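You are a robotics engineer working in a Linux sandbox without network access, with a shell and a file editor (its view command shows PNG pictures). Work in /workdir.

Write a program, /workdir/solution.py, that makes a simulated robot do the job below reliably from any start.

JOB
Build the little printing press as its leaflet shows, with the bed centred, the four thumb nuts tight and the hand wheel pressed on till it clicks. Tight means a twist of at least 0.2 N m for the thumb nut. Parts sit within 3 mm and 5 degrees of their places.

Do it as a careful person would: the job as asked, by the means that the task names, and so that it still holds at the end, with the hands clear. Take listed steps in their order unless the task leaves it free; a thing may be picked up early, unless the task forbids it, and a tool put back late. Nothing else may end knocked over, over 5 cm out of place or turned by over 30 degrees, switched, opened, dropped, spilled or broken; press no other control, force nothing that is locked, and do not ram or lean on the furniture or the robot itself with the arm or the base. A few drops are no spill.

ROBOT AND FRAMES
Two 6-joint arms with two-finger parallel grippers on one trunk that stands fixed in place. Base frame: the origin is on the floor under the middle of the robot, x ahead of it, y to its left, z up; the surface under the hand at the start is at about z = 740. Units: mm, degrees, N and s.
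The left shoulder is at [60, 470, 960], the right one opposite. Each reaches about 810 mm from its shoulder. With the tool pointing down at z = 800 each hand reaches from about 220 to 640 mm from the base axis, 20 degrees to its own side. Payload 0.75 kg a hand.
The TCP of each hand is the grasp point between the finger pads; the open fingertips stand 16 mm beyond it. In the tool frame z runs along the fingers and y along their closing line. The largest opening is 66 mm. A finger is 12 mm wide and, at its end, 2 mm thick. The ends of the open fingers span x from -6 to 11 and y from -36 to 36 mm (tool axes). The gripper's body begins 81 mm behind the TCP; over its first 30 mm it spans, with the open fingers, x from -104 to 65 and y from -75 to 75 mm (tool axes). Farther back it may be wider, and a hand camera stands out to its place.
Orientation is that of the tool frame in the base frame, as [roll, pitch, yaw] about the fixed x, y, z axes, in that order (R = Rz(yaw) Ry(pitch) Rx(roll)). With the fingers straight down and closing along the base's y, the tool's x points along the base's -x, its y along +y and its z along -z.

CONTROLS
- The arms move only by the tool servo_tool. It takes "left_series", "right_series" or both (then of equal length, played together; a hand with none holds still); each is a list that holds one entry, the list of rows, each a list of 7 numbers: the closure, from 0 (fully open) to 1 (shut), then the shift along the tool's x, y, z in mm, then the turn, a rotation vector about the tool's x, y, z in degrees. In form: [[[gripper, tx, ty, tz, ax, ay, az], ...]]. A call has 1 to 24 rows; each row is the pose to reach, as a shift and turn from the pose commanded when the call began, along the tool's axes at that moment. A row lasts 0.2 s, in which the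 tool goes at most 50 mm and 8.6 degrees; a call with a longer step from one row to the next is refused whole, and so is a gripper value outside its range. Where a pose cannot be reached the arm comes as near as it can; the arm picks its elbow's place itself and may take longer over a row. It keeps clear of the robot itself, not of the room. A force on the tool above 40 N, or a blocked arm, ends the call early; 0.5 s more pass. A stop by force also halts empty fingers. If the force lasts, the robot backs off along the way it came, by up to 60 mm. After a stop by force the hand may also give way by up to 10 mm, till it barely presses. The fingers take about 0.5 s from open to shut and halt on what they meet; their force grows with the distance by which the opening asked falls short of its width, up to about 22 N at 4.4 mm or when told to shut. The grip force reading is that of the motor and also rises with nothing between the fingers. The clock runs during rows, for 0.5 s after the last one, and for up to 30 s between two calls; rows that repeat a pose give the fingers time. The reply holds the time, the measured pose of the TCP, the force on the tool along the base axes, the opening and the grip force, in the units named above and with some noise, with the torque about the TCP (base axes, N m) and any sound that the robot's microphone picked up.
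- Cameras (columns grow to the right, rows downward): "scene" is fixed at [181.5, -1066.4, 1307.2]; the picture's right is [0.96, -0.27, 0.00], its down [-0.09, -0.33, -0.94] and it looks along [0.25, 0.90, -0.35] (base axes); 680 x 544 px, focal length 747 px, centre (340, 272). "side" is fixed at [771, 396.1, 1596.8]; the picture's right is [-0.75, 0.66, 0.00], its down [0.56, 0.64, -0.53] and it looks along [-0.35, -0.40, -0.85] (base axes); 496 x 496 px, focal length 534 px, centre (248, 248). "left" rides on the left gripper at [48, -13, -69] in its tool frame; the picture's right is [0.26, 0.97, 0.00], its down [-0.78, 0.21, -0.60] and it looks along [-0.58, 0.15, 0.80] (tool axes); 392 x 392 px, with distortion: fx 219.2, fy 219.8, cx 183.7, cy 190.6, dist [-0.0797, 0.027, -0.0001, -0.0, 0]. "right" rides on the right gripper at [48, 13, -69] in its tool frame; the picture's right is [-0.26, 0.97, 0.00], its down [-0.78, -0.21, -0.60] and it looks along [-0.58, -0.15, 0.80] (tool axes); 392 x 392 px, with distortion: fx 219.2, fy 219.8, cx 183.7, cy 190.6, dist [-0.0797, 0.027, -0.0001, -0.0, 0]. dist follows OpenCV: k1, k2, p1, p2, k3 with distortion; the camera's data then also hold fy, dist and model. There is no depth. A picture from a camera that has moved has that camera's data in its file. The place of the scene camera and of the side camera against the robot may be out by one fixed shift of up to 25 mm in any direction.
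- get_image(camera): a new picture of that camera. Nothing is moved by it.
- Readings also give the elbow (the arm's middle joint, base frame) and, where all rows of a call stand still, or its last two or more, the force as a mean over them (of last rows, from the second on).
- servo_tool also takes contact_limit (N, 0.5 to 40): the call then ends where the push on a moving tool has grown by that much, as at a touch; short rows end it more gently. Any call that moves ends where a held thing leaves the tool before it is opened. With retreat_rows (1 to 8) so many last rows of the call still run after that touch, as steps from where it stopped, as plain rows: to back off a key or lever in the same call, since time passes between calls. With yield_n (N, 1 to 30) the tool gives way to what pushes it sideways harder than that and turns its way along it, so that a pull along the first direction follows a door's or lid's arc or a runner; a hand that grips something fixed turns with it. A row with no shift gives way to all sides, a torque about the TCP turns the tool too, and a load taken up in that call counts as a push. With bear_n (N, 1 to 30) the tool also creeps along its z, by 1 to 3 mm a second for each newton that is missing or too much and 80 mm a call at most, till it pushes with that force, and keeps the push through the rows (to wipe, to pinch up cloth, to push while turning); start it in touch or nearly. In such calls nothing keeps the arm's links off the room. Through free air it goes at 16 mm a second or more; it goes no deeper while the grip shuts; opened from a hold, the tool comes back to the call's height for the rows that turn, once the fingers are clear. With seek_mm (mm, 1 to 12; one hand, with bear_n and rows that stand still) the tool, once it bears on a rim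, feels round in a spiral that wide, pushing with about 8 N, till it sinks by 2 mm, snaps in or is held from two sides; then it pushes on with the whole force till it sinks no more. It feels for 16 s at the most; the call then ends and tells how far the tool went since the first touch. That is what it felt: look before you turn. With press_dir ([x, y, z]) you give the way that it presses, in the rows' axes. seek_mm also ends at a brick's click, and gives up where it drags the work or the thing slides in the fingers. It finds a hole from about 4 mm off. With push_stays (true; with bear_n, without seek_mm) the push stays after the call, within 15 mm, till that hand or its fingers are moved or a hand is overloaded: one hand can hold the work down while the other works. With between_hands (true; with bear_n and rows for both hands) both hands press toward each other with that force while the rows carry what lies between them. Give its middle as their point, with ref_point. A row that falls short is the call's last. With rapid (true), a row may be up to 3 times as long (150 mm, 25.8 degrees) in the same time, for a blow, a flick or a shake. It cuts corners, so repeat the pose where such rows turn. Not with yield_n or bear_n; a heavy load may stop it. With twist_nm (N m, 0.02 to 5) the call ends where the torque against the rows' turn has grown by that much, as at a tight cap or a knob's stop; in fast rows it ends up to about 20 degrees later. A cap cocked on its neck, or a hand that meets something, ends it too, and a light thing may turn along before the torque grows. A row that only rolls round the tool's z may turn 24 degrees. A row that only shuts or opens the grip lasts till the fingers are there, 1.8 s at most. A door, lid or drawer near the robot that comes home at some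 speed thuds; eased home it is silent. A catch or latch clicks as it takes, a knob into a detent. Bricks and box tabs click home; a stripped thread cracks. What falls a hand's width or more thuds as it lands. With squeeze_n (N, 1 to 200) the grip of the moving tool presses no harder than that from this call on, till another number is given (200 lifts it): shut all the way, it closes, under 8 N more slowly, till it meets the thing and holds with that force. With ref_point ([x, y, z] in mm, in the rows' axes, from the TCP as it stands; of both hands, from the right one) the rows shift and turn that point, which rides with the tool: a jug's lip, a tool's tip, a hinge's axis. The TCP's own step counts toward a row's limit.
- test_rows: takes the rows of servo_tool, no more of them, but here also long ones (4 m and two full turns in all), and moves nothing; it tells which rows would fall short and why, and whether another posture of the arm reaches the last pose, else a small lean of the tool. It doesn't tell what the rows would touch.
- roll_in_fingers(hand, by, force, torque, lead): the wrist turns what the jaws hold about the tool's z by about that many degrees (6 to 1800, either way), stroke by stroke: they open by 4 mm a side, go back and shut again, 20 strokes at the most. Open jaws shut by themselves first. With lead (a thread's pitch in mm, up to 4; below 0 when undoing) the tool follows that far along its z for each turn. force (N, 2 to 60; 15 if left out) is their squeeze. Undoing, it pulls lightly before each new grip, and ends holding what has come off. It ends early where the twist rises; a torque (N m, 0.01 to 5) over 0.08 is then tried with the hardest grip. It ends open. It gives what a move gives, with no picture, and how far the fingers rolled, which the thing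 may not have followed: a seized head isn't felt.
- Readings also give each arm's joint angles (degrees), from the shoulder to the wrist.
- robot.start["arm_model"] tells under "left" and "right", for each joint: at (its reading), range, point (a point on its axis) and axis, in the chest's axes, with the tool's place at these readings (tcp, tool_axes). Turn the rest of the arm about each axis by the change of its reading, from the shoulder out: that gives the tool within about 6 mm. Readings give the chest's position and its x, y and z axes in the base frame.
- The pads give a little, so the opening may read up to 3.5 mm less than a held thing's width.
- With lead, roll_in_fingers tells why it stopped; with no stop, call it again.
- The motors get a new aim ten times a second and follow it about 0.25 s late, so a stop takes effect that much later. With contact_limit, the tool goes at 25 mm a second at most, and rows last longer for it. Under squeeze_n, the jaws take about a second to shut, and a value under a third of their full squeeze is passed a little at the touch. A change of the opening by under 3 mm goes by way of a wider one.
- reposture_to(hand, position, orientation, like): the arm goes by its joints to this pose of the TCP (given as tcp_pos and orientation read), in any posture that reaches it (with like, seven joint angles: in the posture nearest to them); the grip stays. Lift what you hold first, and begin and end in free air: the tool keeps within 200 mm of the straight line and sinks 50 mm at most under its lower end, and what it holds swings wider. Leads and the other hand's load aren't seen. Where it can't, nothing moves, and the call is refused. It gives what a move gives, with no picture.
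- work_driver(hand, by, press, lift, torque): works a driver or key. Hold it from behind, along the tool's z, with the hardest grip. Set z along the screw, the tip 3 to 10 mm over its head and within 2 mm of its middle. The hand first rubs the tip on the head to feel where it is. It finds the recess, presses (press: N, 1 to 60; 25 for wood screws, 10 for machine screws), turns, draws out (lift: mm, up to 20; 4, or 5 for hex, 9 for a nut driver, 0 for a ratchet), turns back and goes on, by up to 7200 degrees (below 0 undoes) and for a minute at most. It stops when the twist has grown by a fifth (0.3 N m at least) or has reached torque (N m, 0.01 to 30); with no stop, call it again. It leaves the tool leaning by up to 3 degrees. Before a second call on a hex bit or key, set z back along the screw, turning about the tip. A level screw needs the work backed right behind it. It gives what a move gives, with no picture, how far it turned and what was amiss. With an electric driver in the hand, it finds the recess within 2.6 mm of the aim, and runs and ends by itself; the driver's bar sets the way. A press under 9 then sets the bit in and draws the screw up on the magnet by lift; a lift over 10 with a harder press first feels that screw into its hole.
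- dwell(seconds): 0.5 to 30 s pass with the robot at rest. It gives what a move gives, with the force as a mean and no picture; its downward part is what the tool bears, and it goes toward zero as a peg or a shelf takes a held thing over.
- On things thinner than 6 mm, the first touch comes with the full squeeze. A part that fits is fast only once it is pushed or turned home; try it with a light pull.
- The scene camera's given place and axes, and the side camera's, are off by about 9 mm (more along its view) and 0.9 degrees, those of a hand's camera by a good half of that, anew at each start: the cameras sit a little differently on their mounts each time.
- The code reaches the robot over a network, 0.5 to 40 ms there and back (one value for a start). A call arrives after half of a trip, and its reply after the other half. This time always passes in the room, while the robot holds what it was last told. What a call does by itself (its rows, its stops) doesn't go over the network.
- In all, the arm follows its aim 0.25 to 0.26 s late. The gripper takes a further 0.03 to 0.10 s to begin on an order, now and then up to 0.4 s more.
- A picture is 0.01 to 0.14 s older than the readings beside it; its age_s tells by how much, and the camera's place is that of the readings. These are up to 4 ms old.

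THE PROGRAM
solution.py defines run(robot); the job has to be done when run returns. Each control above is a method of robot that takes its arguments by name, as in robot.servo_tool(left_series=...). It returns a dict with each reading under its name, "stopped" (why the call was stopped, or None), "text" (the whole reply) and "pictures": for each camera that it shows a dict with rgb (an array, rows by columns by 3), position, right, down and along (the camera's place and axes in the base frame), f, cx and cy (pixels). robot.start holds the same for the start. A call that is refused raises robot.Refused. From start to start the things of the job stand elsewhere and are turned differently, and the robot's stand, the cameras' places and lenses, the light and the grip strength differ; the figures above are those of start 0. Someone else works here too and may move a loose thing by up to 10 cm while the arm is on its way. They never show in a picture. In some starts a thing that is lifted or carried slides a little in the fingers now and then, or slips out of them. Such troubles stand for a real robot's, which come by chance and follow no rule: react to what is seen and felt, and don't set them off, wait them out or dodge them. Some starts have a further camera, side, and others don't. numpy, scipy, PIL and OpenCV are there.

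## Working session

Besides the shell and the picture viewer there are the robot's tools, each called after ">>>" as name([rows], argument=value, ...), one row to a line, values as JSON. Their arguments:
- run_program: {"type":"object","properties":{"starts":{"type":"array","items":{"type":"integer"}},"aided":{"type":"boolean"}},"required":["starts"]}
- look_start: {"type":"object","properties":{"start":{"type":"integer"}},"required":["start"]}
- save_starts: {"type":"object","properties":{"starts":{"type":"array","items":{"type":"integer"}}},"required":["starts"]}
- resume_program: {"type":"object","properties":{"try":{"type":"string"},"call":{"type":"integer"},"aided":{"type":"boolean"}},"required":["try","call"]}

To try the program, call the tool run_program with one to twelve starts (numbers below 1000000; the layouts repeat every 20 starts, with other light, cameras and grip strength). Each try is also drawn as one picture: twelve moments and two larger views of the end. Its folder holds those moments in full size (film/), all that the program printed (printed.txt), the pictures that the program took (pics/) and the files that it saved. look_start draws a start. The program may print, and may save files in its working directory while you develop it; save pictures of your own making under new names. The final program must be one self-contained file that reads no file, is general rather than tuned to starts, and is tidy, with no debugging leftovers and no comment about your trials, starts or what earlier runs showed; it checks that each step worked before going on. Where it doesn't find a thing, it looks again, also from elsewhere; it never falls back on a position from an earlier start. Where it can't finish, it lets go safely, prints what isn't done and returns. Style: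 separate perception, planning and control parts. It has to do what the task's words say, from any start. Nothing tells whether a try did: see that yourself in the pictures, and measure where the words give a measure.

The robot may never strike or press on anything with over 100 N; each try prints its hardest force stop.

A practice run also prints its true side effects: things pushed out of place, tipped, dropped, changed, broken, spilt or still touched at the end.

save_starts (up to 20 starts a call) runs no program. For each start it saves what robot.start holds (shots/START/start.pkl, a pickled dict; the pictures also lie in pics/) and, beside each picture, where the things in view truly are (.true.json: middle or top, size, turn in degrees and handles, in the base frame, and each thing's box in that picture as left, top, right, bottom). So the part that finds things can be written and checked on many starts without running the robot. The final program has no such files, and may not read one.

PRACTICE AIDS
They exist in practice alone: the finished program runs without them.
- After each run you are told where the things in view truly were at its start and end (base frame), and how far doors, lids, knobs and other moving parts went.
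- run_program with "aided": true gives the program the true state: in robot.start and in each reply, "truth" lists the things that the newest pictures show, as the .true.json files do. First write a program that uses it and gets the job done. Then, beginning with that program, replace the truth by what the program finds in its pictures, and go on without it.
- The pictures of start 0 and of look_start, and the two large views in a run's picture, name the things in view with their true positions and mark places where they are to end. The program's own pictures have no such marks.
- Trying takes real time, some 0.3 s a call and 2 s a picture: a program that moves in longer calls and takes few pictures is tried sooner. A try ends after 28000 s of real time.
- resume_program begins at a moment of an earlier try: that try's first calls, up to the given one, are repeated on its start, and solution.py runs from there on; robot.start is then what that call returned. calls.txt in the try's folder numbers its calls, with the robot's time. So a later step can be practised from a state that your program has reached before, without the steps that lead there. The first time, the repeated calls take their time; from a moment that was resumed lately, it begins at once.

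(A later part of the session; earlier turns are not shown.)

```bash
cd /workdir && cat src/c_plan.py && cat src/d_arm.py
```

```text
# ======================================================================================================
# Planning
# ======================================================================================================

SIDE = {"left": 1, "right": -1}
STRETCH = 596.0                         # the wrist's greatest useful distance from its shoulder
PALM = [cuboid((-28, -75, -135), (28, 75, -81)), cuboid((-104, -25, -135), (0, 25, -81)),
        cuboid((-45, -45, -250), (45, 45, -135))]
CAMERA = cuboid((-21, -21, -24), (21, 21, 1))
PLATFORM = Shape("black", 10).box((-100, -600, TABLE), (148, 600, 868))       # the robot's own stand

# How a kind is held: the room at each side of it on taking and on leaving it, and the fingertips' height in it.
Hold = collections.namedtuple("Hold", "room ease tip")
HOLDS = {"saddle": Hold(8, 5, 1), "spacer": Hold(8, 5, 11), "clamp": Hold(8, 5, 1.5), "rest": Hold(8, 5, 5),
         "nut": Hold(7, 5, -2.5), "bed": Hold(4, 1.7, -2.6), "wheel": Hold(6, 5, -4),
         "black roller": Hold(5, 4, -3.5), "silver roller": Hold(5, 3.5, -2.5)}

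# A grasp is a pose of the tool in a part's frame; those of one manner are much alike. A plan adds by which of its
# symmetries the part is taken, and the frame at which it is put down.
Grasp = collections.namedtuple("Grasp", "cost tool width room manner")
Plan = collections.namedtuple("Plan", "cost grasp turn goal")


@functools.cache
def grasps(kind, final, lifted=True):
    """The grasps of a kind, the cheapest first. Final ones suit its seat; the others take it however it lies.
    A bed that is only slid, not lifted, may be taken by an end."""
    steepest = 0 if final and kind == "nut" else 24 if final and kind in BLOCKS else 56
    pitches = [pitch for pitch in (*range(0, 57, 8), -10, -20, -32, -42) if abs(pitch) <= steepest and (pitch > -25 or not final)]
    yaws = (-90,) if final and kind == "wheel" else (90, -90) if kind in ("silver roller", "wheel") else (90,)
    rolls = (0,) if final else (0, 90, -90, 180) if kind in BLOCKS else (0, 180) if kind == "nut" else (0,)
    result = []
    for roll, yaw, pitch in itertools.product(rolls, yaws, pitches):
        corners, axes = SHAPES[kind].solids[0].corners @ rot(Y * roll), downward(yaw, pitch)
        low, high = corners.min(0), corners.max(0)
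        if kind in BLOCKS:
            shifts = (-13, 18) if roll % 180 and kind != "rest" else (0,) if final else (0, -20, 20)
        elif kind == "bed":
            shifts = (-5, -76, 76) if not lifted else (-5,) if final else (0, -30, 30)
        else:
            shifts = (0, -8, 8, -14, 14) if "roller" in kind else (0,)
        for shift, room in itertools.product(shifts, (HOLDS[kind].room, 3)):
            height = (high[2] - 13 if roll and kind in BLOCKS else HOLDS[kind].tip) + 4 * abs(np.sin(pitch * RAD))
            tip = TIP * (kind != "nut" or pitch != 0, 1, 1)
            tool = pose(axes=rot(Y * roll)) @ pose(((low[0] + high[0]) / 2, shift, height) - axes @ tip, axes)
            cost = abs(pitch) / 16 + abs(shift) / 15 + 9 * (room == 3)
            result.append(Grasp(cost, tool, round(high[0] - low[0]), room, (kind, final, roll, round(pitch / 17))))
    return sorted(result, key=lambda grasp: grasp.cost)


def exit_way(tool):
    """The way by which open fingers leave a part: upward, but never along their closing line."""
    return unit(Z - tool[2, 1] * tool[:3, 1])


class Planner:
    """Finds reachable, collision-free poses and routes in the scene as it is believed to be."""

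    def __init__(self, scene):
        self.scene = scene
        self.berth = 0.0        # how much farther than drawn the hands are to keep from the robot's own stand
        self.failures = collections.Counter()       # how often each grasp has been tried in vain in this step

    def obstacles(self, *besides):
        """Each standing thing's body, the way into its frame, and points on it."""
        result = [(PLATFORM.body, pose(-self.berth * (X + Z)), PLATFORM.skeleton + self.berth * (X + Z))]
        for thing in self.scene.things:
            if thing not in besides and thing.holder not in HANDS:
                frame = self.scene.frame(thing)
                result.append((thing.shape.body, inverse(frame), apply(frame, thing.shape.skeleton)))
        return result

    def gripper(self, hand, width, load=None):
        extra = [Solid(apply(load.local, solid.corners)) for solid in load.shape.solids] if load else []
        return Body(finger_solids(width) + PALM + [Solid(apply(self.scene.mounts[hand], CAMERA.corners))] + extra)

    @staticmethod
    def gap(body, tool, obstacles):
        """The least distance between a body that rides with the tool and the obstacles, and its lowest point."""
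        corners, way, least = apply(tool, body.corners), inverse(tool), 30.0
        low, high = corners.min(0) - least, corners.max(0) + least
        for solid, into, points in obstacles:
            points = points[(points > low).all(1) & (points < high).all(1)]
            if len(points):
                least = min(least, body.distance(apply(way, points)), solid.distance(apply(into, corners)))
        return least, corners[:, 2].min()

    def posture(self, hand, tool, spare=5):
        """Joint readings for a pose of the tool, with the wrist unflipped and so many degrees to spare, or None."""
        linkage = self.scene.linkages[hand]
        if linkage.stretch(tool) > STRETCH + 6:
            return None
        bearing = heading(apply(tool, linkage.wrist) - linkage.shoulder)
        yaw = wrapped(heading(np.cross(tool[:3, 1], Z)) - bearing)
        for roll in (0, 75, -75):
            angles = linkage.solve(tool, [-SIDE[hand] * bearing, 25, 85, roll, 50, SIDE[hand] * yaw])
            if angles is not None:
                angles = wrapped(angles)
                inside = np.abs(angles - linkage.limits.mean(1)) < np.ptp(linkage.limits, axis=1) / 2 - spare
                if inside.all() and abs(angles[3]) < 130 - 2 * spare and angles[4] > 5 + 2 * spare:
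                    return angles
        return None

    def strain(self, hand, tools):
        """A quick guess at how awkward each of these poses is for the arm."""
        linkage = self.scene.linkages[hand]
        stretch = np.linalg.norm(tools[:, :3] @ (*linkage.wrist, 1) - linkage.shoulder, axis=1)
        outward = unit((tools[:, :3, 3] - linkage.shoulder) * (1, 1, 0))
        twist = wrapped(heading(np.cross(tools[:, :3, 1], Z).T) - heading(outward.T))
        lean = np.linalg.norm(tools[:, :2, 2], axis=1) + np.abs(np.cross(tools[:, :3, 2], outward)[:, 2])
        cost = ((stretch - 545).clip(0) / 28) ** 2 + (twist / 90) ** 2 + lean + 4 * tools[:, 2, 1] ** 2
        return np.where((200 < stretch) & (stretch < STRETCH) & (tools[:, 2, 2] < -0.5), cost, np.inf)

    def reaches(self, hand, kind, frame):
        """Whether a hand can hold a kind of part at this frame from straight above."""
        return np.isfinite(self.strain(hand, frame @ symmetries(kind) @ grasps(kind, True)[0].tool).min())

    def best_frame(self, hand, frames, grasp, room, obstacles, floor, bound):
        """The least cost below bound of holding a part at one of these frames by a grasp, and that frame's index."""
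        tools, best = frames @ grasp.tool, (bound, None)
        strains = self.strain(hand, tools)
        for i in np.argsort(strains)[:60 if self.failures else 12]:
            if strains[i] >= best[0]:
                break
            body, cost = self.gripper(hand, grasp.width + 2 * room), 0
            for rise in (0, 15, 35, 60, 85):
                gap, low = self.gap(body, shifted(tools[i], exit_way(tools[i]) * rise), obstacles)
                cost = max(cost, strains[i] + (max(11 - gap, 0) / 3) ** 2) if gap > 0 and low > floor else np.inf
                if cost >= best[0]:
                    break
            ends = tools[i], self.within_reach(hand, shifted(tools[i], exit_way(tools[i]) * 55))
            if cost < best[0] and all(self.posture(hand, tool) is not None for tool in ends):
                best = cost, i
        return best

    def transfer(self, hand, thing, goals, final=False, frame=None):
        """The best plan for taking a thing from where it is (or from the frame) to one of the goals, or None."""
        frame = self.scene.frame(thing) if frame is None else frame
        obstacles, turns = self.obstacles(thing), symmetries(thing.kind)
        best = Plan(40 + 6 * self.failures.total(), None, None, None)
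        goals = np.concatenate([goal @ turns for goal in goals])
        floor = max(TABLE + 1.5, (frame[2, 3] - 14) * (thing.kind in ROUND and self.scene.on_stand(frame)))
        for grasp in grasps(thing.kind, final, thing.holder is None):
            if grasp.cost > best.cost:
                break
            grasp = grasp._replace(cost=grasp.cost + 3 * max(self.failures[grasp.manner] - 1, 0))
            bound = best.cost - grasp.cost - self.strain(hand, goals @ grasp.tool).min()
            taking, i = self.best_frame(hand, frame @ turns, grasp, grasp.room, obstacles, floor, bound)
            if i is not None:
                bound = best.cost - grasp.cost - taking
                leaving, j = self.best_frame(hand, goals, grasp, HOLDS[thing.kind].ease, obstacles, TABLE + 1.5, bound)
                if j is not None:
                    best = Plan(grasp.cost + taking + leaving, grasp, turns[i], goals[j])
        return None if best.grasp is None else best

    def within_reach(self, hand, tool):
        """The pose, drawn toward the shoulder if it is too far from it."""
        linkage = self.scene.linkages[hand]
        inward = unit((linkage.shoulder - apply(tool, linkage.wrist)) * (1, 1, 0))
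        while linkage.stretch(tool) > STRETCH and tool[2, 3] < 1200:
            tool = shifted(tool, 3 * inward)
        return tool

    def route(self, hand, target, load=None, lowest=TABLE):
        """Joint-space waypoints that go up, across as low as is safe, and down to the target."""
        linkage, obstacles = self.scene.linkages[hand], self.obstacles()
        body, ends = self.gripper(hand, linkage.width, load), (self.scene.frame(hand), self.within_reach(hand, target))
        goal = self.posture(hand, ends[1], 1.5)
        if goal is None:
            raise Trouble(f"the {hand} arm cannot reach {target[:3, 3].round()}")
        margin = 20 if np.linalg.norm(ends[0][:2, 3] - ends[1][:2, 3]) > 30 else 8
        for level in np.arange(max(lowest, min(end[2, 3] for end in ends)), 1060, 12):
            lifted = [self.within_reach(hand, shifted(end, Z * max(level - end[2, 3], 0))) for end in ends]
            knots = [linkage.solve(tool, near) for tool, near in zip(lifted, (linkage.angles, goal))]
            if knots[0] is None or knots[1] is None:
                continue
            count = int(np.abs(knots[1] - knots[0]).max() / 2.5) + 2
            checks = (self.gap(body, linkage.true_tool(angles), obstacles) for angles in np.linspace(*knots, count))
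            if all(gap > margin and low > TABLE + margin + 5 for gap, low in checks):
                return self.leg(linkage, ends[0], lifted[0], linkage.angles)[1:] + self.leg(linkage, lifted[1], ends[1], goal)
        raise Trouble(f"the {hand} arm has no free way to {target[:3, 3].round()}")

    @staticmethod
    def leg(linkage, start, end, near):
        count = int(np.linalg.norm(end[:3, 3] - start[:3, 3]) / 30) + 2
        knots = [linkage.solve(pose(place, start[:3, :3]), near) for place in np.linspace(start[:3, 3], end[:3, 3], count)]
        return [knot for knot in knots if knot is not None]

    def lookouts(self, hand, place):
        """Poses of the empty hand from which its camera sees a place from near, and from several sides."""
        body, obstacles = self.gripper(hand, OPENING), self.obstacles()
        for turn in (0, 55, -55):
            axes = downward(heading(place - self.scene.linkages[hand].shoulder) + turn)
            tools = (self.within_reach(hand, pose((*(place + 25 * axes[:, 0])[:2], TABLE + height), axes))
                     for height in range(115, 200, 12))
            tool = next((tool for tool in tools if self.gap(body, tool, obstacles)[0] > 22), None)
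            if tool is not None and np.linalg.norm((tool[:3, 3] - place)[:2]) < 170 and self.posture(hand, tool) is not None:
                yield tool

    def free_places(self, hand, thing, lie, wish, avoid=()):
        """Places on bare table with room for a thing and the fingers, the most wished-for first. Each is a list of
        frames, for the turns in which the thing fits there."""
        def cells(points):
            return ((points[..., :2] + 600) / 2).astype(np.int32).clip(0, 799)

        stands = [stand + cuboid((-45, -70, 0), (45, 70, 1)).corners for stand in self.scene.stands]
        bare = np.ones((800, 800), np.uint8)
        for points in [points for _, _, points in self.obstacles(thing)] + stands + list(avoid):
            cv2.fillConvexPoly(bare, cv2.convexHull(cells(points)[:, ::-1].copy()), 0)
        room = 2 * cv2.distanceTransform(bare, cv2.DIST_L2, 5)
        turns = [rot(Z * yaw) @ lie for yaw in range(0, 360, 20)]
        prints = np.array([thing.shape.skeleton[::3] @ axes.T for axes in turns])
        options = []
        for x, y in itertools.product(range(245, 560, 15), range(-320, 441, 15)):
            place = np.array([x, y, TABLE + resting_height(thing.kind, lie)])
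            if 260 < np.linalg.norm((place - self.scene.linkages[hand].shoulder)[:2]) < 530:
                rooms = room[tuple(cells(place + prints).T)].min(0)
                if rooms.max() > 22:
                    cost = np.linalg.norm(place[:2] - wish) + 5 * max(60 - np.median(rooms), 0)
                    frames = [pose(place, axes) for axes, free in zip(turns, rooms) if free > max(22, min(rooms.max() - 8, 40))]
                    options.append((cost, place, frames))
        chosen = []
        for _, place, frames in sorted(options, key=lambda option: option[0]):
            if len(chosen) < 3 and all(np.linalg.norm(place - others[0][:3, 3]) > 60 for others in chosen):
                chosen.append(frames)
        return chosen

    def in_the_way(self, frames, shape, margin, *besides):
        """The loose things that a shape would come near as it passes through these frames, as seen from above."""
        outlines = (apply(frame, shape.solids[0].corners)[:, :2] for frame in frames)
        shadows = Body([Solid([(x, y, z) for x, y in outline for z in (0, 2 * TABLE)]) for outline in outlines])
        return [thing for thing in self.scene.things if thing not in besides and thing.holder is None
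                and shadows.distance(apply(self.scene.frame(thing), thing.shape.skeleton)) < margin]


# ======================================================================================================
# Control: the arms
# ======================================================================================================

class Rig:
    """Both arms: it plays their commands as rows, and every reply updates both."""

    def __init__(self, robot, linkages):
        self.robot, self.reply = robot, robot.start
        self.arms = {hand: Arm(self, linkages[hand]) for hand in HANDS}
        self.snapped = False        # by ear: a snap fit has taken, and has not popped off since
        self.hemmed = False         # a move has fallen short, to keep clear of the robot's body

    def call(self, control, **arguments):
        try:
            self.reply = getattr(self.robot, control)(**arguments)
        except self.robot.Refused as refusal:
            raise Trouble(f"a call was refused: {refusal}") from refusal
        for arm in self.arms.values():
            arm.linkage.read(self.reply)
        for sound in re.findall("snap|click|pop", str(self.reply.get("heard"))):
            self.snapped = sound != "pop"
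        return self.reply

    def play(self, commands, **options):
        """Plays each given arm's commanded joint angles, all in step; returns why they stopped, if they did."""
        arms = list(commands)
        steps, i = list(np.stack([[arm.command, *commands[arm]] for arm in arms], 1)), 1
        while i < len(steps):
            if max(arm.span(a, b) for arm, a, b in zip(arms, steps[i - 1], steps[i])) > 46:
                steps.insert(i, (steps[i - 1] + steps[i]) / 2)
            else:
                i += 1
        for first in range(1, len(steps), 24):
            batch = np.array(steps[first:first + 24])
            stopped = self.send({arm: (arm.rows(batch[:, i]), batch[-1, i]) for i, arm in enumerate(arms)}, **options)
            if stopped:
                return stopped
        return None

    def send(self, moves, **options):
        """Sends each given arm's rows, which end at the commanded joint angles given with them."""
        reply = self.call("servo_tool", **options, **{arm.hand + "_series": [rows] for arm, (rows, _) in moves.items()})
        self.hemmed |= "meet the robot's body" in reply["text"]
        for arm, (_, command) in moves.items():
            arm.command = command
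            if "commanded pose is now" in reply["text"] or arm.hand + " hand out of reach" in reply["text"]:
                arm.command, arm.sense = arm.angles, np.zeros(6)
        if any(arm.held and (arm.linkage.width < arm.held - 6 or "left the tool" in reply["text"]) for arm in moves):
            raise Trouble("a part slipped out of the fingers")
        return reply["stopped"] or ("out of reach" if "hand out of reach" in reply["text"] else None)


class Arm:
    """Moves a soft arm in joint space, leading each joint by the play that its friction leaves."""

    SAG = np.array([0, -0.45, 0, 0, 0, 0])                       # a command lies this far off its joint's reading,
    PLAY = np.array([0.2, 0.82, 0.33, 0.18, 0.18, 0.15])         # leads it by this much either way,
    DRIFT = np.array([0.06, 0.2, 0.33, 0.26, 0.23, 0.21])        # and by some more or less as the posture changes
    JERK = np.array([0.04, 0.1, 0.08, 0.05, 0.04, 0.04])
    STIFFNESS = np.array([1.05, 4, 4, 0.17, 0.65, 0.14])         # N m for a degree

    def __init__(self, rig, linkage):
        self.rig, self.linkage, self.hand = rig, linkage, linkage.hand
        self.command, self.doubt = self.angles, self.DRIFT ** 2  # the robot does not tell what it was commanded
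        self.sense = np.zeros(6)
        self.closure, self.held = 0.0, None                      # held is the width of what the fingers carry

    @property
    def angles(self):
        return self.linkage.angles

    @property
    def tool(self):
        return self.linkage.true_tool(self.angles)

    def span(self, start, end):
        """The length of a move between two postures, with turns counted as lengths."""
        change = offset(self.linkage.links(start)[0], self.linkage.links(end)[0])
        return max(np.linalg.norm(change[:3]), 5.5 * np.linalg.norm(change[3:]))

    def rows(self, commands):
        origin = self.linkage.links(self.command)[0]
        return [[self.closure, *offset(origin, self.linkage.links(command)[0]).tolist()] for command in commands]

    def reach(self, target, near=None):
        angles = self.linkage.solve(target, self.angles if near is None else near)
        if angles is None:
            raise Trouble(f"the {self.hand} arm cannot reach {target[:3, 3].round()}")
        return angles

    def lead(self, path):
        """The commands that draw the joints through these readings; a joint is not reversed for a trifle."""
        here, command, commands = self.angles, self.command, []
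        for goal in path:
            moving = np.abs(goal - here) > np.where((goal - here) * self.sense < 0, 1.5 * self.JERK, 0.025)
            self.sense = np.where(moving, np.sign(goal - here), self.sense)
            command = np.where(moving, goal + self.SAG + self.sense * self.PLAY, command)
            here = np.where(moving, goal, here)
            commands.append(command)
        return commands

    def anchor(self):
        """Corrects the record of the command while nothing pushes, as the joints cannot be far from it then."""
        leeway = self.PLAY + 2.5 * self.DRIFT
        self.command = self.command.clip(self.angles + self.SAG - leeway, self.angles + self.SAG + leeway)

    def follow(self, path, free=True, **options):
        """Goes through these readings. In free air, what the joints fall short by corrects the record of the command."""
        if free:
            self.anchor()
        before, commands = self.angles, self.lead(path)
        moved = (np.array(commands) != self.command).any(0)
        stopped = self.rig.play({self: commands}, **options)
        self.doubt = self.doubt + self.DRIFT ** 2 * min(np.linalg.norm(self.angles - before) / 60 + 0.06, 1)
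        if free and not stopped:
            stuck = np.abs(self.angles - before) < 0.05
            short = self.command - self.angles - self.SAG - self.sense * self.PLAY + stuck * self.sense * self.JERK
            gain = moved * self.doubt / (self.doubt + 0.15 ** 2)
            self.command = self.command - gain * short.clip(-0.8, 0.8)
            self.doubt = self.doubt * (1 - gain)
        return stopped

    def sweep(self, waypoints, speed=30.0):
        """Goes through joint-space waypoints, easing in and out."""
        knots = np.array([self.angles, *waypoints])
        marks = np.cumsum([0] + [self.span(a, b) + 1e-6 for a, b in zip(knots, knots[1:])])
        count = int(marks[-1] / speed) + 3
        pace = np.minimum(np.arange(1, count + 1), np.arange(count, 0, -1)).clip(None, 2.5) ** 1.5
        stations = np.cumsum(pace) / pace.sum() * marks[-1]
        stopped = self.follow(np.array([np.interp(stations, marks, joint) for joint in knots.T]).T)
        if stopped:
            raise Trouble(f"the {self.hand} arm was stopped on its way: {stopped}")

    def through(self, targets):
        path = [self.angles]
        for target in targets:
            path.append(self.reach(target, path[-1]))
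        return path[1:]

    def line(self, target, step=10.0, free=True, **options):
        """Goes straight to a pose of the true tool."""
        start, count = self.tool, int(self.span(self.angles, self.reach(target)) / step) + 1
        poses = [nudged(start, share * offset(start, target)) for share in np.linspace(0, 1, count + 1)[1:]]
        return self.follow(self.through(poses), free, **options)

    def effect(self, point):
        """The shift of a point of the tool and its turn, in base axes, for a degree of each joint."""
        effect = self.linkage.jacobian(self.angles)
        effect[:3] += np.cross(effect[3:].T, self.tool[:3, :3] @ point).T * RAD
        return effect

    def straining(self, force, point):
        """The command that makes a point of the tool push with a force (base axes) where it is."""
        twists = force @ self.effect(point)[:3] / RAD / 1000 / self.STIFFNESS
        self.sense = np.sign(twists) * (np.abs(twists) > self.JERK)
        return self.angles + self.SAG + self.sense * self.PLAY + twists

    def settle(self, target, slack, point=(0, 0, 0), tries=4):
        """Trims the joints that help most till a point of the tool is within slack (base axes) of its aim."""
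        weights = 1 / np.array(slack, float)
        for attempt in range(tries + 1):
            tool = self.tool
            miss = weights * np.r_[apply(target, point) - apply(tool, point), rotvec(target @ inverse(tool))]
            if np.abs(miss).max() < 1 or attempt == tries:
                return np.abs(miss).max()
            effect = self.effect(point) * weights[:, None]
            choices = []
            for used in list(itertools.product((0, 1), repeat=6))[1:]:
                step = np.linalg.lstsq(effect * used, miss, rcond=1e-9)[0]
                risk = self.JERK * used * np.where(step * self.sense > 0, 1, 2)
                choices.append((((miss - effect @ step) ** 2).sum() + ((effect * risk) ** 2).sum(), tuple(step)))
            self.follow([self.angles + min(choices)[1]])

    @property
    def twist(self):
        """How far the wrist is rolled about the tool's z: clockwise, as seen from behind the hand."""
        return -SIDE[self.hand] * self.angles[5]

    def roll(self, twist, step=22.0, **options):
        """Rolls the wrist alone."""
        command = np.r_[self.command[:5], -SIDE[self.hand] * twist]
        turn = twist + SIDE[self.hand] * self.command[5]
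        turns = np.linspace(0, turn, int(abs(turn) / step) + 2)[1:]
        self.sense[5] = np.sign(command[5] - self.command[5])
        return self.rig.send({self: ([[self.closure, 0, 0, 0, 0, 0, float(turn)] for turn in turns], command)}, **options)

    def grip(self, width, **options):
        self.closure, self.held = float(np.clip(1 - width / OPENING, 0, 1)), None
        return self.rig.play({self: [self.command]}, **options)
```

```bash
cd /workdir && cat src/a_core.py
```

```text
"""Builds the little printing press with two arms and their hand cameras.

The file has four parts: geometry and the kit's drawings, perception (a filter that fits the drawings to
the pictures and calibrates the arms as it goes), planning (reach, clearance, free places) and control
(moves, grasps and the leaflet's steps). Lengths are in mm, angles in degrees, poses are 4 x 4 matrices.
"""
import collections
import functools
import itertools
import re

import cv2
import numpy as np
from scipy.spatial import ConvexHull
from scipy.spatial.transform import Rotation

HANDS = ("left", "right")
TABLE = 740.0
RAD = np.pi / 180
AXES = np.eye(3)
X, Y, Z = AXES


class Trouble(Exception):
    """A step did not work out."""


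class Missing(Trouble):
    """A part is nowhere to be seen."""


SETBACKS = (Trouble, ValueError, IndexError, cv2.error)     # a reckoning that breaks down counts as a failed try too


# ======================================================================================================
# Geometry
# ======================================================================================================

def rot(vector):
    return cv2.Rodrigues(np.asarray(vector, float) * RAD)[0]


def rotvec(matrix):
    return Rotation.from_matrix(matrix[:3, :3]).as_rotvec(degrees=True)


def pose(position=(0, 0, 0), axes=AXES):
    result = np.eye(4)
    result[:3, :3], result[:3, 3] = axes, position
    return result


def inverse(frame):
    return pose(-frame[:3, :3].T @ frame[:3, 3], frame[:3, :3].T)


def apply(frame, points):
    return np.asarray(points, float) @ frame[:3, :3].T + frame[:3, 3]


def nudged(frame, step):
    """The frame shifted and turned by a six-vector along its own axes."""
    return frame @ pose(step[:3], rot(step[3:]))


def offset(start, end):
    """The six-vector that nudges start onto end."""
    between = inverse(start) @ end
    return np.r_[between[:3, 3], rotvec(between)]


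def shifted(frame, shift):
    return pose(frame[:3, 3] + shift, frame[:3, :3])


def carried(inner):
    """Maps a small nudge of a frame to the nudge of a frame that rides in it at the pose inner."""
    back = inner[:3, :3].T
    result = np.zeros((6, 6))
    result[:3, :3] = result[3:, 3:] = back
    result[:3, 3:] = back @ np.cross(AXES, inner[:3, 3]).T * RAD
    return result


def unit(vectors):
    return vectors / (np.linalg.norm(vectors, axis=-1, keepdims=True) + 1e-12)


def heading(vector):
    return np.degrees(np.arctan2(vector[1], vector[0]))


def wrapped(angle, period=360):
    return (angle + period / 2) % period - period / 2


def read_pose(reply, hand):
    axes = Rotation.from_euler("xyz", reply[hand + "_orientation"], degrees=True).as_matrix()
    return pose(reply[hand + "_tcp_pos"], axes)


def downward(yaw=0.0, pitch=0.0, roll=0.0):
    """Tool axes with the fingers down; pitch swings their tips forward, away from the camera."""
    return rot(Z * yaw) @ rot(X * roll) @ rot(Y * -pitch) @ np.diag([-1.0, 1, -1])


class Solid:
    """A convex body, kept as its corners and its face planes."""

    def __init__(self, corners):
        self.corners = np.array(corners, float)
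        self.planes = np.unique(ConvexHull(self.corners).equations.round(6), axis=0)

    def distance(self, points):
        return (points @ self.planes[:, :3].T + self.planes[:, 3]).max(-1)

    def blocks(self, eye, points, margin):
        """Whether the body, grown by margin, stands between the eye and each point."""
        height = self.planes[:, :3] @ eye + self.planes[:, 3] - margin
        slope = (points - eye) @ self.planes[:, :3].T
        slope[np.abs(slope) < 1e-9] = 1e-9
        reach = -height / slope
        return np.where(slope < 0, reach, 0).max(1).clip(0) < np.where(slope > 0, reach, 1).min(1).clip(None, 1)


class Body:
    """Several solids, for quick clearance checks."""

    def __init__(self, solids):
        self.corners, self.planes = np.vstack([s.corners for s in solids]), np.vstack([s.planes for s in solids])
        self.firsts = np.cumsum([0] + [len(solid.planes) for solid in solids[:-1]])

    def distance(self, points):
        return np.maximum.reduceat(self.planes[:, :3] @ points.T + self.planes[:, 3:], self.firsts).min()


def cuboid(low, high):
    return Solid(list(itertools.product(*zip(low, high))))


PALE = ("white", "cream")       # colours that show on top faces only: in shade they look like the table


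class Shape:
    """A drawing of a thing: its solids, its sharp edges and its round sides, sampled every few mm."""

    def __init__(self, colour, step=2.5):
        self.colour, self.step, self.solids = colour, step, []
        self.spin = 0.0                    # how far lobes may be turned about y without that being of any account
        self.telltale = None               # how much each point counts in telling its two sides apart, if they look alike
        self.edges = np.zeros((0, 13))     # point, tangent, the two faces' normals, trust
        self.sides = np.zeros((0, 8))      # point on the axis, axis, radius, trust

    def line(self, start, end, face, other, trust=1.0):
        start, end = np.array(start, float), np.array(end, float)
        length = np.linalg.norm(end - start)
        along = (end - start) / length
        margin = min(1.5, length / 2)
        rows = [[*(start + s * along), *along, *face, *other, trust]
                for s in np.linspace(margin, length - margin, max(1, int(length / self.step)))]
        self.edges = np.vstack([self.edges, rows])

    def groove(self, level, half_width, radius):
        """A half-round groove along x in the top or bottom face."""
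        normal, angles = np.sign(level) * Z, np.linspace(0, np.pi, 10)[:, None]
        for side in (-1, 1):
            self.line((-half_width, side * radius, level), (half_width, side * radius, level), normal, normal, 0.8)
            arc = (side * half_width, 0, level) + radius * (np.cos(angles) * Y - np.sin(angles) * normal)
            for start, end in zip(arc[:-1], arc[1:]):
                self.line(start, end, side * X, side * X)

    def box(self, low, high, without=None):
        middle, half, first = np.add(low, high) / 2, np.subtract(high, low) / 2, len(self.edges)
        for i, a, b in itertools.product(range(3), (-1, 1), (-1, 1)):
            along, face, other = AXES[i], a * AXES[i - 1], b * AXES[i - 2]
            centre = middle + (face + other) * half
            self.line(centre - along * half, centre + along * half, face, other)
        if without:
            self.edges = self.edges[[i < first or not without(*e[:3]) for i, e in enumerate(self.edges)]]
        self.solids.append(cuboid(low, high))
        return self

    def ring(self, centre, axis, radius, face, rim, trust=1.0):
        """A circle on a face: the rim of a cylinder, or the mouth of a hole."""
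        count = max(14, int(8 * radius / self.step))
        spokes = self.spokes(axis, count)
        normal = np.tile(face * AXES[axis], (count, 1))
        self.edges = np.vstack([self.edges, np.c_[centre + radius * spokes, np.cross(AXES[axis], spokes), normal,
                                                  spokes if rim else normal, np.full(count, trust)]])
        return self

    def cylinder(self, centre, axis, radius, low, high, trust=1.0, rims=(1, 1)):
        centre, along = np.array(centre, float), AXES[axis]
        for share, level, face in zip(rims, (low, high), (-1, 1)):
            if share:
                self.ring(centre + level * along, axis, radius, face, True, trust * share)
        levels = np.linspace(low + 1.5, high - 1.5, max(1, int((high - low) / self.step)))
        self.sides = np.vstack([self.sides, [[*(centre + s * along), *along, radius, trust] for s in levels]])
        self.solids.append(Solid([centre + s * along + radius * u for s in (low, high) for u in self.spokes(axis, 16)]))
        return self

    @staticmethod
    def spokes(axis, count):
        angles = np.linspace(0, 2 * np.pi, count, endpoint=False)[:, None]
        return np.cos(angles) * AXES[axis - 2] + np.sin(angles) * AXES[axis - 1]

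    def body(self):
        return Body(self.solids)

    def skeleton(self):
        """Points spread over the surface, for clearance checks."""
        rounds = [self.sides[::2, :3] + self.sides[::2, 6:7] * np.cross(self.sides[::2, 3:6], s * u)
                  for u in AXES for s in (-1, 1)]
        return np.vstack([self.edges[::2, :3], *(solid.corners for solid in self.solids), *rounds])

    def outline(self, frame, up):
        """Rows of point, tangent, outward direction, trust and whether the colour may end there. The shape's frame
        and the way up are given in the axes of the camera that sees it."""
        e, eye, up = self.edges, inverse(frame)[:3, 3], up @ frame[:3, :3]
        view = unit(eye - e[:, :3])
        first, second = (e[:, 6:9] * view).sum(1), (e[:, 9:12] * view).sum(1)
        silhouette = np.minimum(first, second) < 0.025
        brim = (np.abs((e[:, 6:9] - e[:, 9:12]) @ up) > 0.9) & (self.colour in PALE)
        outward = e[:, 6:9] + e[:, 9:12]
        trust = e[:, 12] * np.where(outward @ up < -0.9, 0.4, 1)
        outward -= np.outer(outward @ up * (brim & ~silhouette), up)
        rows = [np.c_[e[:, :6], outward, trust, silhouette | brim][np.maximum(first, second) > 0.025]]
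        centre, axis, radius = self.sides[:, :3], self.sides[:, 3:6], self.sides[:, 6:7]
        view = eye - centre
        view -= axis * (view * axis).sum(1, keepdims=True)
        lean = np.minimum(radius / (np.linalg.norm(view, axis=1, keepdims=True) + 1e-9), 0.99)
        for sign in (-1, 1):
            normal = lean * unit(view) + sign * np.sqrt(1 - lean ** 2) * np.cross(axis, unit(view))
            rows.append(np.c_[centre + radius * normal, axis, normal, self.sides[:, 7], np.ones(len(centre))])
        return np.vstack(rows)


# ======================================================================================================
# The kit, as drawn in its leaflet, and the gripper
# ======================================================================================================

PLATE, THREAD_END, STUD_TOP, STUD_X, STUD_Y, REST_Y = 15.0, 105.0, 122.0, 60.0, 28.0, 58.0
STUDS = [(sx * STUD_X, sy * STUD_Y) for sx in (-1, 1) for sy in (-1, 1)]
AXLE_END, AXLE_COLLAR, HUB_FACE = 112.0, 98.0, 12.0


def draw_block(colour, height, grooves):
    top = height / 2
    shape = Shape(colour).box((-9.9, -39.9, -top), (9.9, 39.9, top), lambda x, y, z: abs(y) < 7.5 and np.sign(z) in grooves)
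    for y, face in itertools.product((-STUD_Y, STUD_Y), (-1, 1)):
        shape.ring((0, y, face * top), 2, 4.4, face, False, 1.5 if colour == "black" else 2.5)
    for face in grooves:
        shape.groove(face * top, 9.9, 5.6)
    if len(grooves) == 1:
        shape.telltale = lambda x, y, z: (np.abs(y) < 7.6) * np.where(np.abs(x) < 9, 3, 1)
    return shape


def draw_rest():
    shape = Shape("grey").box((-9.9, -35.9, -23), (9.9, 35.9, 17), lambda x, y, z: z > 15 and abs(y) > 30)
    for side, (low, high) in ((-1, (-35.9, -32)), (1, (32, 35.9))):
        shape.box((-9.9, low, 17), (9.9, high, 23), lambda x, y, z: z < 17.1).ring((0, side * 20, -23), 2, 3.3, -1, False)
    return shape


def draw_nut():
    shape = Shape("yellow").cylinder((0, 0, 0), 2, 13.25, -4.6, 6.1).cylinder((0, 0, 0), 2, 8, -7.5, -4.6, 1, (1, 0))
    shape.telltale = lambda x, y, z: (z < -4.7) & (np.hypot(x, y) > 6)
    return shape.ring((0, 0, 6.5), 2, 3.9, 1, False).ring((0, 0, -7.5), 2, 4.4, -1, False)


def draw_base():
    shape = Shape("green", 4).box((-80, -80, 3), (80, 80, PLATE - 1.6))
    for x, y in STUDS:
        shape.cylinder((x, y, 0), 2, 3.95, PLATE, STUD_TOP - 1, 0.3, (0, 0))
    return shape


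def draw_roller(colour, trust, long_end):
    shape = Shape(colour).cylinder((0, 0, 0), 1, 15.9, -29.8, 29.8, trust)
    shape.cylinder((0, 0, 0), 1, 9, -46.3, 46.3, 0.2).cylinder((0, 0, 0), 1, 5, -70.5, 70.5, 0.15, (1, not long_end))
    if long_end:
        shape.cylinder((0, 0, 0), 1, 6, 73, AXLE_COLLAR, 0.15)
        shape.cylinder((0, 0, 0), 1, 4.5, AXLE_COLLAR, AXLE_END - 0.5, 0.15, (0, 1))
        shape.telltale = lambda x, y, z: y > 74
    return shape


def draw_wheel():
    shape = Shape("yellow").cylinder((0, 0, 0), 1, 27.1, -6, 6, 0.4, (0, 0))
    rim = Shape.spokes(1, 96) * (27 + np.cos(np.arange(96) * np.pi / 4))[:, None]
    for face, (start, end) in itertools.product((-Y, Y), zip(rim, np.roll(rim, -1, 0))):
        shape.line(start + 6 * face, end + 6 * face, face, unit(np.cross(end - start, Y)), 0.6)
    shape.spin, shape.telltale = 9.0, lambda x, y, z: y < -6.1
    return shape.cylinder((0, 0, 0), 1, 11, -HUB_FACE, -6, 1, (1, 0)).ring((0, -HUB_FACE, 0), 1, 5.1, -1, False)


# Every loose part has its origin in its middle, z up and y along its length or axle.
SHAPES = {
    "base": draw_base(),
    "saddle": draw_block("black", 24, (1,)),
    "spacer": draw_block("white", 45, (-1, 1)),
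    "clamp": draw_block("red", 22, (-1,)),
    "rest": draw_rest(),
    "bed": Shape("cream", 3).box((-29, -80, -5.6), (29, 80, 5.6)),
    "nut": draw_nut(),
    "black roller": draw_roller("black", 1, False),
    "silver roller": draw_roller("steel", 0.5, True),
    "wheel": draw_wheel(),
}
COUNTS = {"base": 1, "saddle": 2, "spacer": 2, "clamp": 2, "rest": 2, "bed": 1, "nut": 4,
          "black roller": 1, "silver roller": 1, "wheel": 1}
STANDING = {"base": 0, "saddle": 12, "spacer": 22.5, "clamp": 11, "rest": 23, "bed": 5.6, "nut": 7,
            "black roller": 21.3, "silver roller": 21.3, "wheel": 33}
ROUND = ("black roller", "silver roller", "wheel")      # these start on stands
BLOCKS = ("saddle", "spacer", "clamp", "rest")

# The ways in which a part can lie on the table, as turns from upright; half a turn about z covers all of each.
ON_END, TURNED = X * 90, Z * 180
LIES = {kind: [] for kind in SHAPES} | dict.fromkeys(BLOCKS, [Y * 90, Y * -90, Y * 180, ON_END, -ON_END])
LIES |= {"spacer": [Y * 90, ON_END], "nut": [Y * 180, ON_END, -ON_END], "wheel": [TURNED, ON_END, -ON_END],
         "silver roller": [TURNED]}
LIES = {kind: [AXES] + [rot(turn) for turn in turns] for kind, turns in LIES.items()}


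def resting_height(kind, axes):
    """The height of a part's middle when it lies on the table with these axes."""
    if axes[2, 2] > 0.9 and kind not in ROUND:
        return STANDING[kind]
    return 0.1 - (SHAPES[kind].body.corners @ axes[2]).min()


def off_table(kind, frame):
    """How far a part is above its nearest way of lying on the table, and the turn that would lay it so."""
    lie = max(LIES[kind], key=lambda axes: axes[2] @ frame[2, :3])
    return frame[2, 3] - TABLE - resting_height(kind, lie), np.cross(frame[:3, :3] @ lie[2], Z) / RAD


@functools.cache
def symmetries(kind):
    """The turns that leave a kind of part as it is."""
    spins = range(0, 360, 15) if kind == "nut" else (0,) if kind in ("silver roller", "wheel") else (0, 180)
    rolls = range(0, 360, 6) if kind in ROUND else (0, 180) if kind == "spacer" else (0,)
    return np.array([pose(axes=rot(Z * spin) @ rot(Y * roll)) for spin in spins for roll in rolls])


def alike(kind, frame, rival):
    """Whether two frames put a part's outline in much the same place."""
    between = inverse(frame) @ rival @ symmetries(kind)
    cosines = between[:, range(3), range(3)]
    return np.linalg.norm(between[0, :3, 3]) < 14 and (np.abs(cosines) if SHAPES[kind].telltale else cosines).min(1).max() > 0.92


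TIP = np.array([3.0, 0.0, 16.0])        # middle of the fingertips' ends, in the tool frame
OPENING = 66.0


@functools.lru_cache(64)
def finger_solids(width):
    blade = [(x, y, z) for z, xs, ys in ((16, (-1.9, 8), (0, 1.8)), (-25, (-16.7, 16.2), (4.1, 19.7)),
                                         (-48, (-25, 21), (6.4, 25))) for x in xs for y in ys]
    knuckle = [(x, y, z) for z, xs in ((-40, (-23, 19)), (-52, (-28, 29)), (-64, (-28, 29)), (-85, (-24, 26)))
               for x in xs for y in (6, 25)]
    return [Solid((np.array(piece) + width / 2 * Y) * (1, side, 1)) for piece in (blade, knuckle) for side in (-1, 1)]


def finger_outline(width):
    """Points on the fingers' silhouettes, their tangents, and directions that lead off the finger."""
    lines = (((7.97, 1.74, 16), (16.2, 19.7, -25), (1, 0, 0), np.linspace(0.08, 0.95, 14)),
             ((7.97, 0, 16), (-1.9, 0, 16), (0, -1, 1), np.linspace(0.25, 0.75, 5)),
             ((-1.9, 0, 16), (-23.84, 6.09, -45), (-0.2, -1, 0), np.linspace(0.08, 0.95, 20)))
    rows = np.array([[*(np.add(a, s * np.subtract(b, a)) + width / 2 * Y), *unit(np.subtract(b, a)), *out, 1, 1]
                     for a, b, out, shares in lines for s in shares])
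    return np.vstack([rows, rows * np.r_[np.tile((1, -1, 1), 3), 1, 1]])


class Linkage:
    """An arm's kinematics, with the errors by which the true arm differs from its readings."""

    JOINTS = [0, 1, 3, 4, 5, 6]
    OFFSETS, SAG, SHOULDER, LENGTHS, PLAY, MOUNT = (slice(0, 6), slice(6, 9), slice(9, 15), slice(15, 17),
                                                    slice(17, 23), slice(23, 29))
    SPREAD = np.array([0.7, 0.7, 0.7, 1.5, 2.5, 2.5, 0.3, 0.3, 0.3, 3, 3, 3, 0.2, 0.2, 0, 1, 1,
                       0.04, 0.04, 0.05, 0.08, 0.08, 0.08, 5, 5, 5, 0.35, 0.35, 0.35])
    SIZE = len(SPREAD)

    def __init__(self, start, hand):
        model = start["arm_model"][hand]
        chest = pose(start["chest position"], np.array(start["chest axes"]).T)
        self.home = np.array(model["at"])[self.JOINTS]
        self.limits = np.array(model["range"])[self.JOINTS]
        self.points = apply(chest, np.array(model["point"])[self.JOINTS])
        self.axes = unit(np.array(model["axis"])[self.JOINTS]) @ chest[:3, :3].T
        self.tool = chest @ pose(model["tcp"], Rotation.from_matrix(np.array(model["tool_axes"]).T).as_matrix())
        self.shoulder = self.points[1]
        self.wrist = apply(inverse(self.tool), self.points[4])
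        self.hand, self.errors = hand, np.zeros(self.SIZE)
        self.read(start)

    def read(self, reply):
        """Takes the joint angles, refined by the tool's finer reading, and the opening from a reply."""
        self.angles = np.array(reply[self.hand + "_joint angles"])[self.JOINTS]
        self.width = reply[self.hand + "_gripper_width"]
        self.refine(read_pose(reply, self.hand))

    def refine(self, tool):
        angles = self.solve(tool, self.angles, true=False)
        if angles is not None:
            self.angles = angles

    def links(self, angles, errors=None):
        """The tool's pose, and the joints' points and axes."""
        frame, points, axes = np.eye(4), [], []
        if errors is not None:
            frame = nudged(pose(self.shoulder), errors[self.SHOULDER]) @ pose(-self.shoulder)
        for i, (point, axis, turn) in enumerate(zip(self.points, self.axes, angles - self.home)):
            if errors is not None and i in (2, 3):
                frame = frame @ pose(unit(point - self.points[i - 1]) * errors[self.LENGTHS][i - 2])
            points.append(frame[:3, :3] @ point + frame[:3, 3])
            axes.append(frame[:3, :3] @ axis)
            turned = rot(axis * turn)
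            frame = frame @ pose(point - turned @ point, turned)
        return frame @ self.tool, np.array(points), np.array(axes)

    def true_tool(self, angles, errors=None):
        errors = self.errors if errors is None else errors
        tool, points, axes = self.links(angles)
        bent = angles + errors[self.OFFSETS] + errors[self.PLAY]
        for sag, joint, arm, usual in zip(errors[self.SAG], (1, 2, 4), (500, 350, 200), (1, 1, 0)):
            lever = (points[4] + tool[:3, 3]) / 2 - points[joint]
            bent[joint] += sag * (2 * (lever[0] * axes[joint, 1] - lever[1] * axes[joint, 0]) / arm - 2 * usual)
        return self.links(bent, errors)[0]

    def jacobian(self, angles):
        """The tool's shift and turn, in base axes, for a degree of each joint."""
        tool, points, axes = self.links(angles)
        return np.vstack([np.cross(axes, tool[:3, 3] - points).T * RAD, axes.T])

    def solve(self, target, angles, true=True):
        """The joint readings near the given ones that bring the tool to the target, or None."""
        angles = np.array(angles, float)
        for _ in range(30):
            tool = self.true_tool(angles) if true else self.links(angles)[0]
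            miss = np.r_[target[:3, 3] - tool[:3, 3], rotvec(target[:3, :3] @ tool[:3, :3].T)]
            if np.abs(miss).max() < 0.003:
                return angles
            step = np.linalg.lstsq(self.jacobian(angles), miss, rcond=1e-6)[0]
            angles += step * min(1, 25 / np.abs(step).max())
            angles[2] = max(angles[2], 14)
        return None

    def stretch(self, tool):
        """How far the wrist is from the shoulder with the tool at this pose."""
        return np.linalg.norm(apply(tool, self.wrist) - self.shoulder)

    def sensitivity(self, angles):
        """The nudge of the true tool for a unit of each error."""
        tool = self.true_tool(angles)
        result = np.zeros((6, self.SIZE))
        for i in range(self.PLAY.start):
            result[:, i] = offset(tool, self.true_tool(angles, self.errors + 0.01 * np.eye(self.SIZE)[i])) / 0.01
        result[:, self.PLAY] = result[:, self.OFFSETS]
        return result
```

```bash
cd /workdir && cat ix.py tm.py | head -60; python ix.py 145 330 365 2>&1 | tail -20; ls runs/030_start145 | head; grep -n "servo" runs/030_start145/calls.txt | sed -n '250,260p' | cut -c1-200
```

```text
"""ix.py START t0 t1: looks between two clock times"""
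from dv import *
s=sys.argv[1];s='*_start'+s+'/' if s.isdigit() else s
K=looks(s);L=log(s);c=np.maximum.accumulate([r.get('clock',0) or 0 for n,k,r in L])
print(' '.join(f'{i}{k[1][0]}@{c[k[0]]:.0f}' for i,k in enumerate(K) if float(sys.argv[2])<=c[k[0]]<=float(sys.argv[3])))
"""tm.py "start:index ..." cols fx [plain]: looks from several runs"""
from dv import *
ims=[];lab=[];cur=None
for x in sys.argv[1].split():
    s,i=x.split(':')
    if s!=cur: K=looks('*_start'+s+'/' if s.isdigit() else s);cur=s
    S,v,h=replay(K[int(i)]);ims.append(draw(S,v,h,float(sys.argv[3]),len(sys.argv)>4));lab.append(x[-9:]);print(x,fits(S))
mont.mont(ims,int(sys.argv[2]),labels=lab)
64r@332 65r@338 66r@339 67r@348 68r@355 69r@357
calls.txt
film
film.png
log.pkl
looks0000.pkl
looks0045.pkl
looks0090.pkl
notes.txt
pics
printed.txt
349:349 525.6 s servo_tool
351:351 527.7 s servo_tool
352:352 528.5 s servo_tool
353:353 529.2 s servo_tool
354:354 530.7 s servo_tool
355:355 531.6 s servo_tool
356:356 533.1 s servo_tool
357:357 536.1 s servo_tool
359:359 549.9 s servo_tool
361:361 551.4 s servo_tool
363:363 552.4 s servo_tool
```

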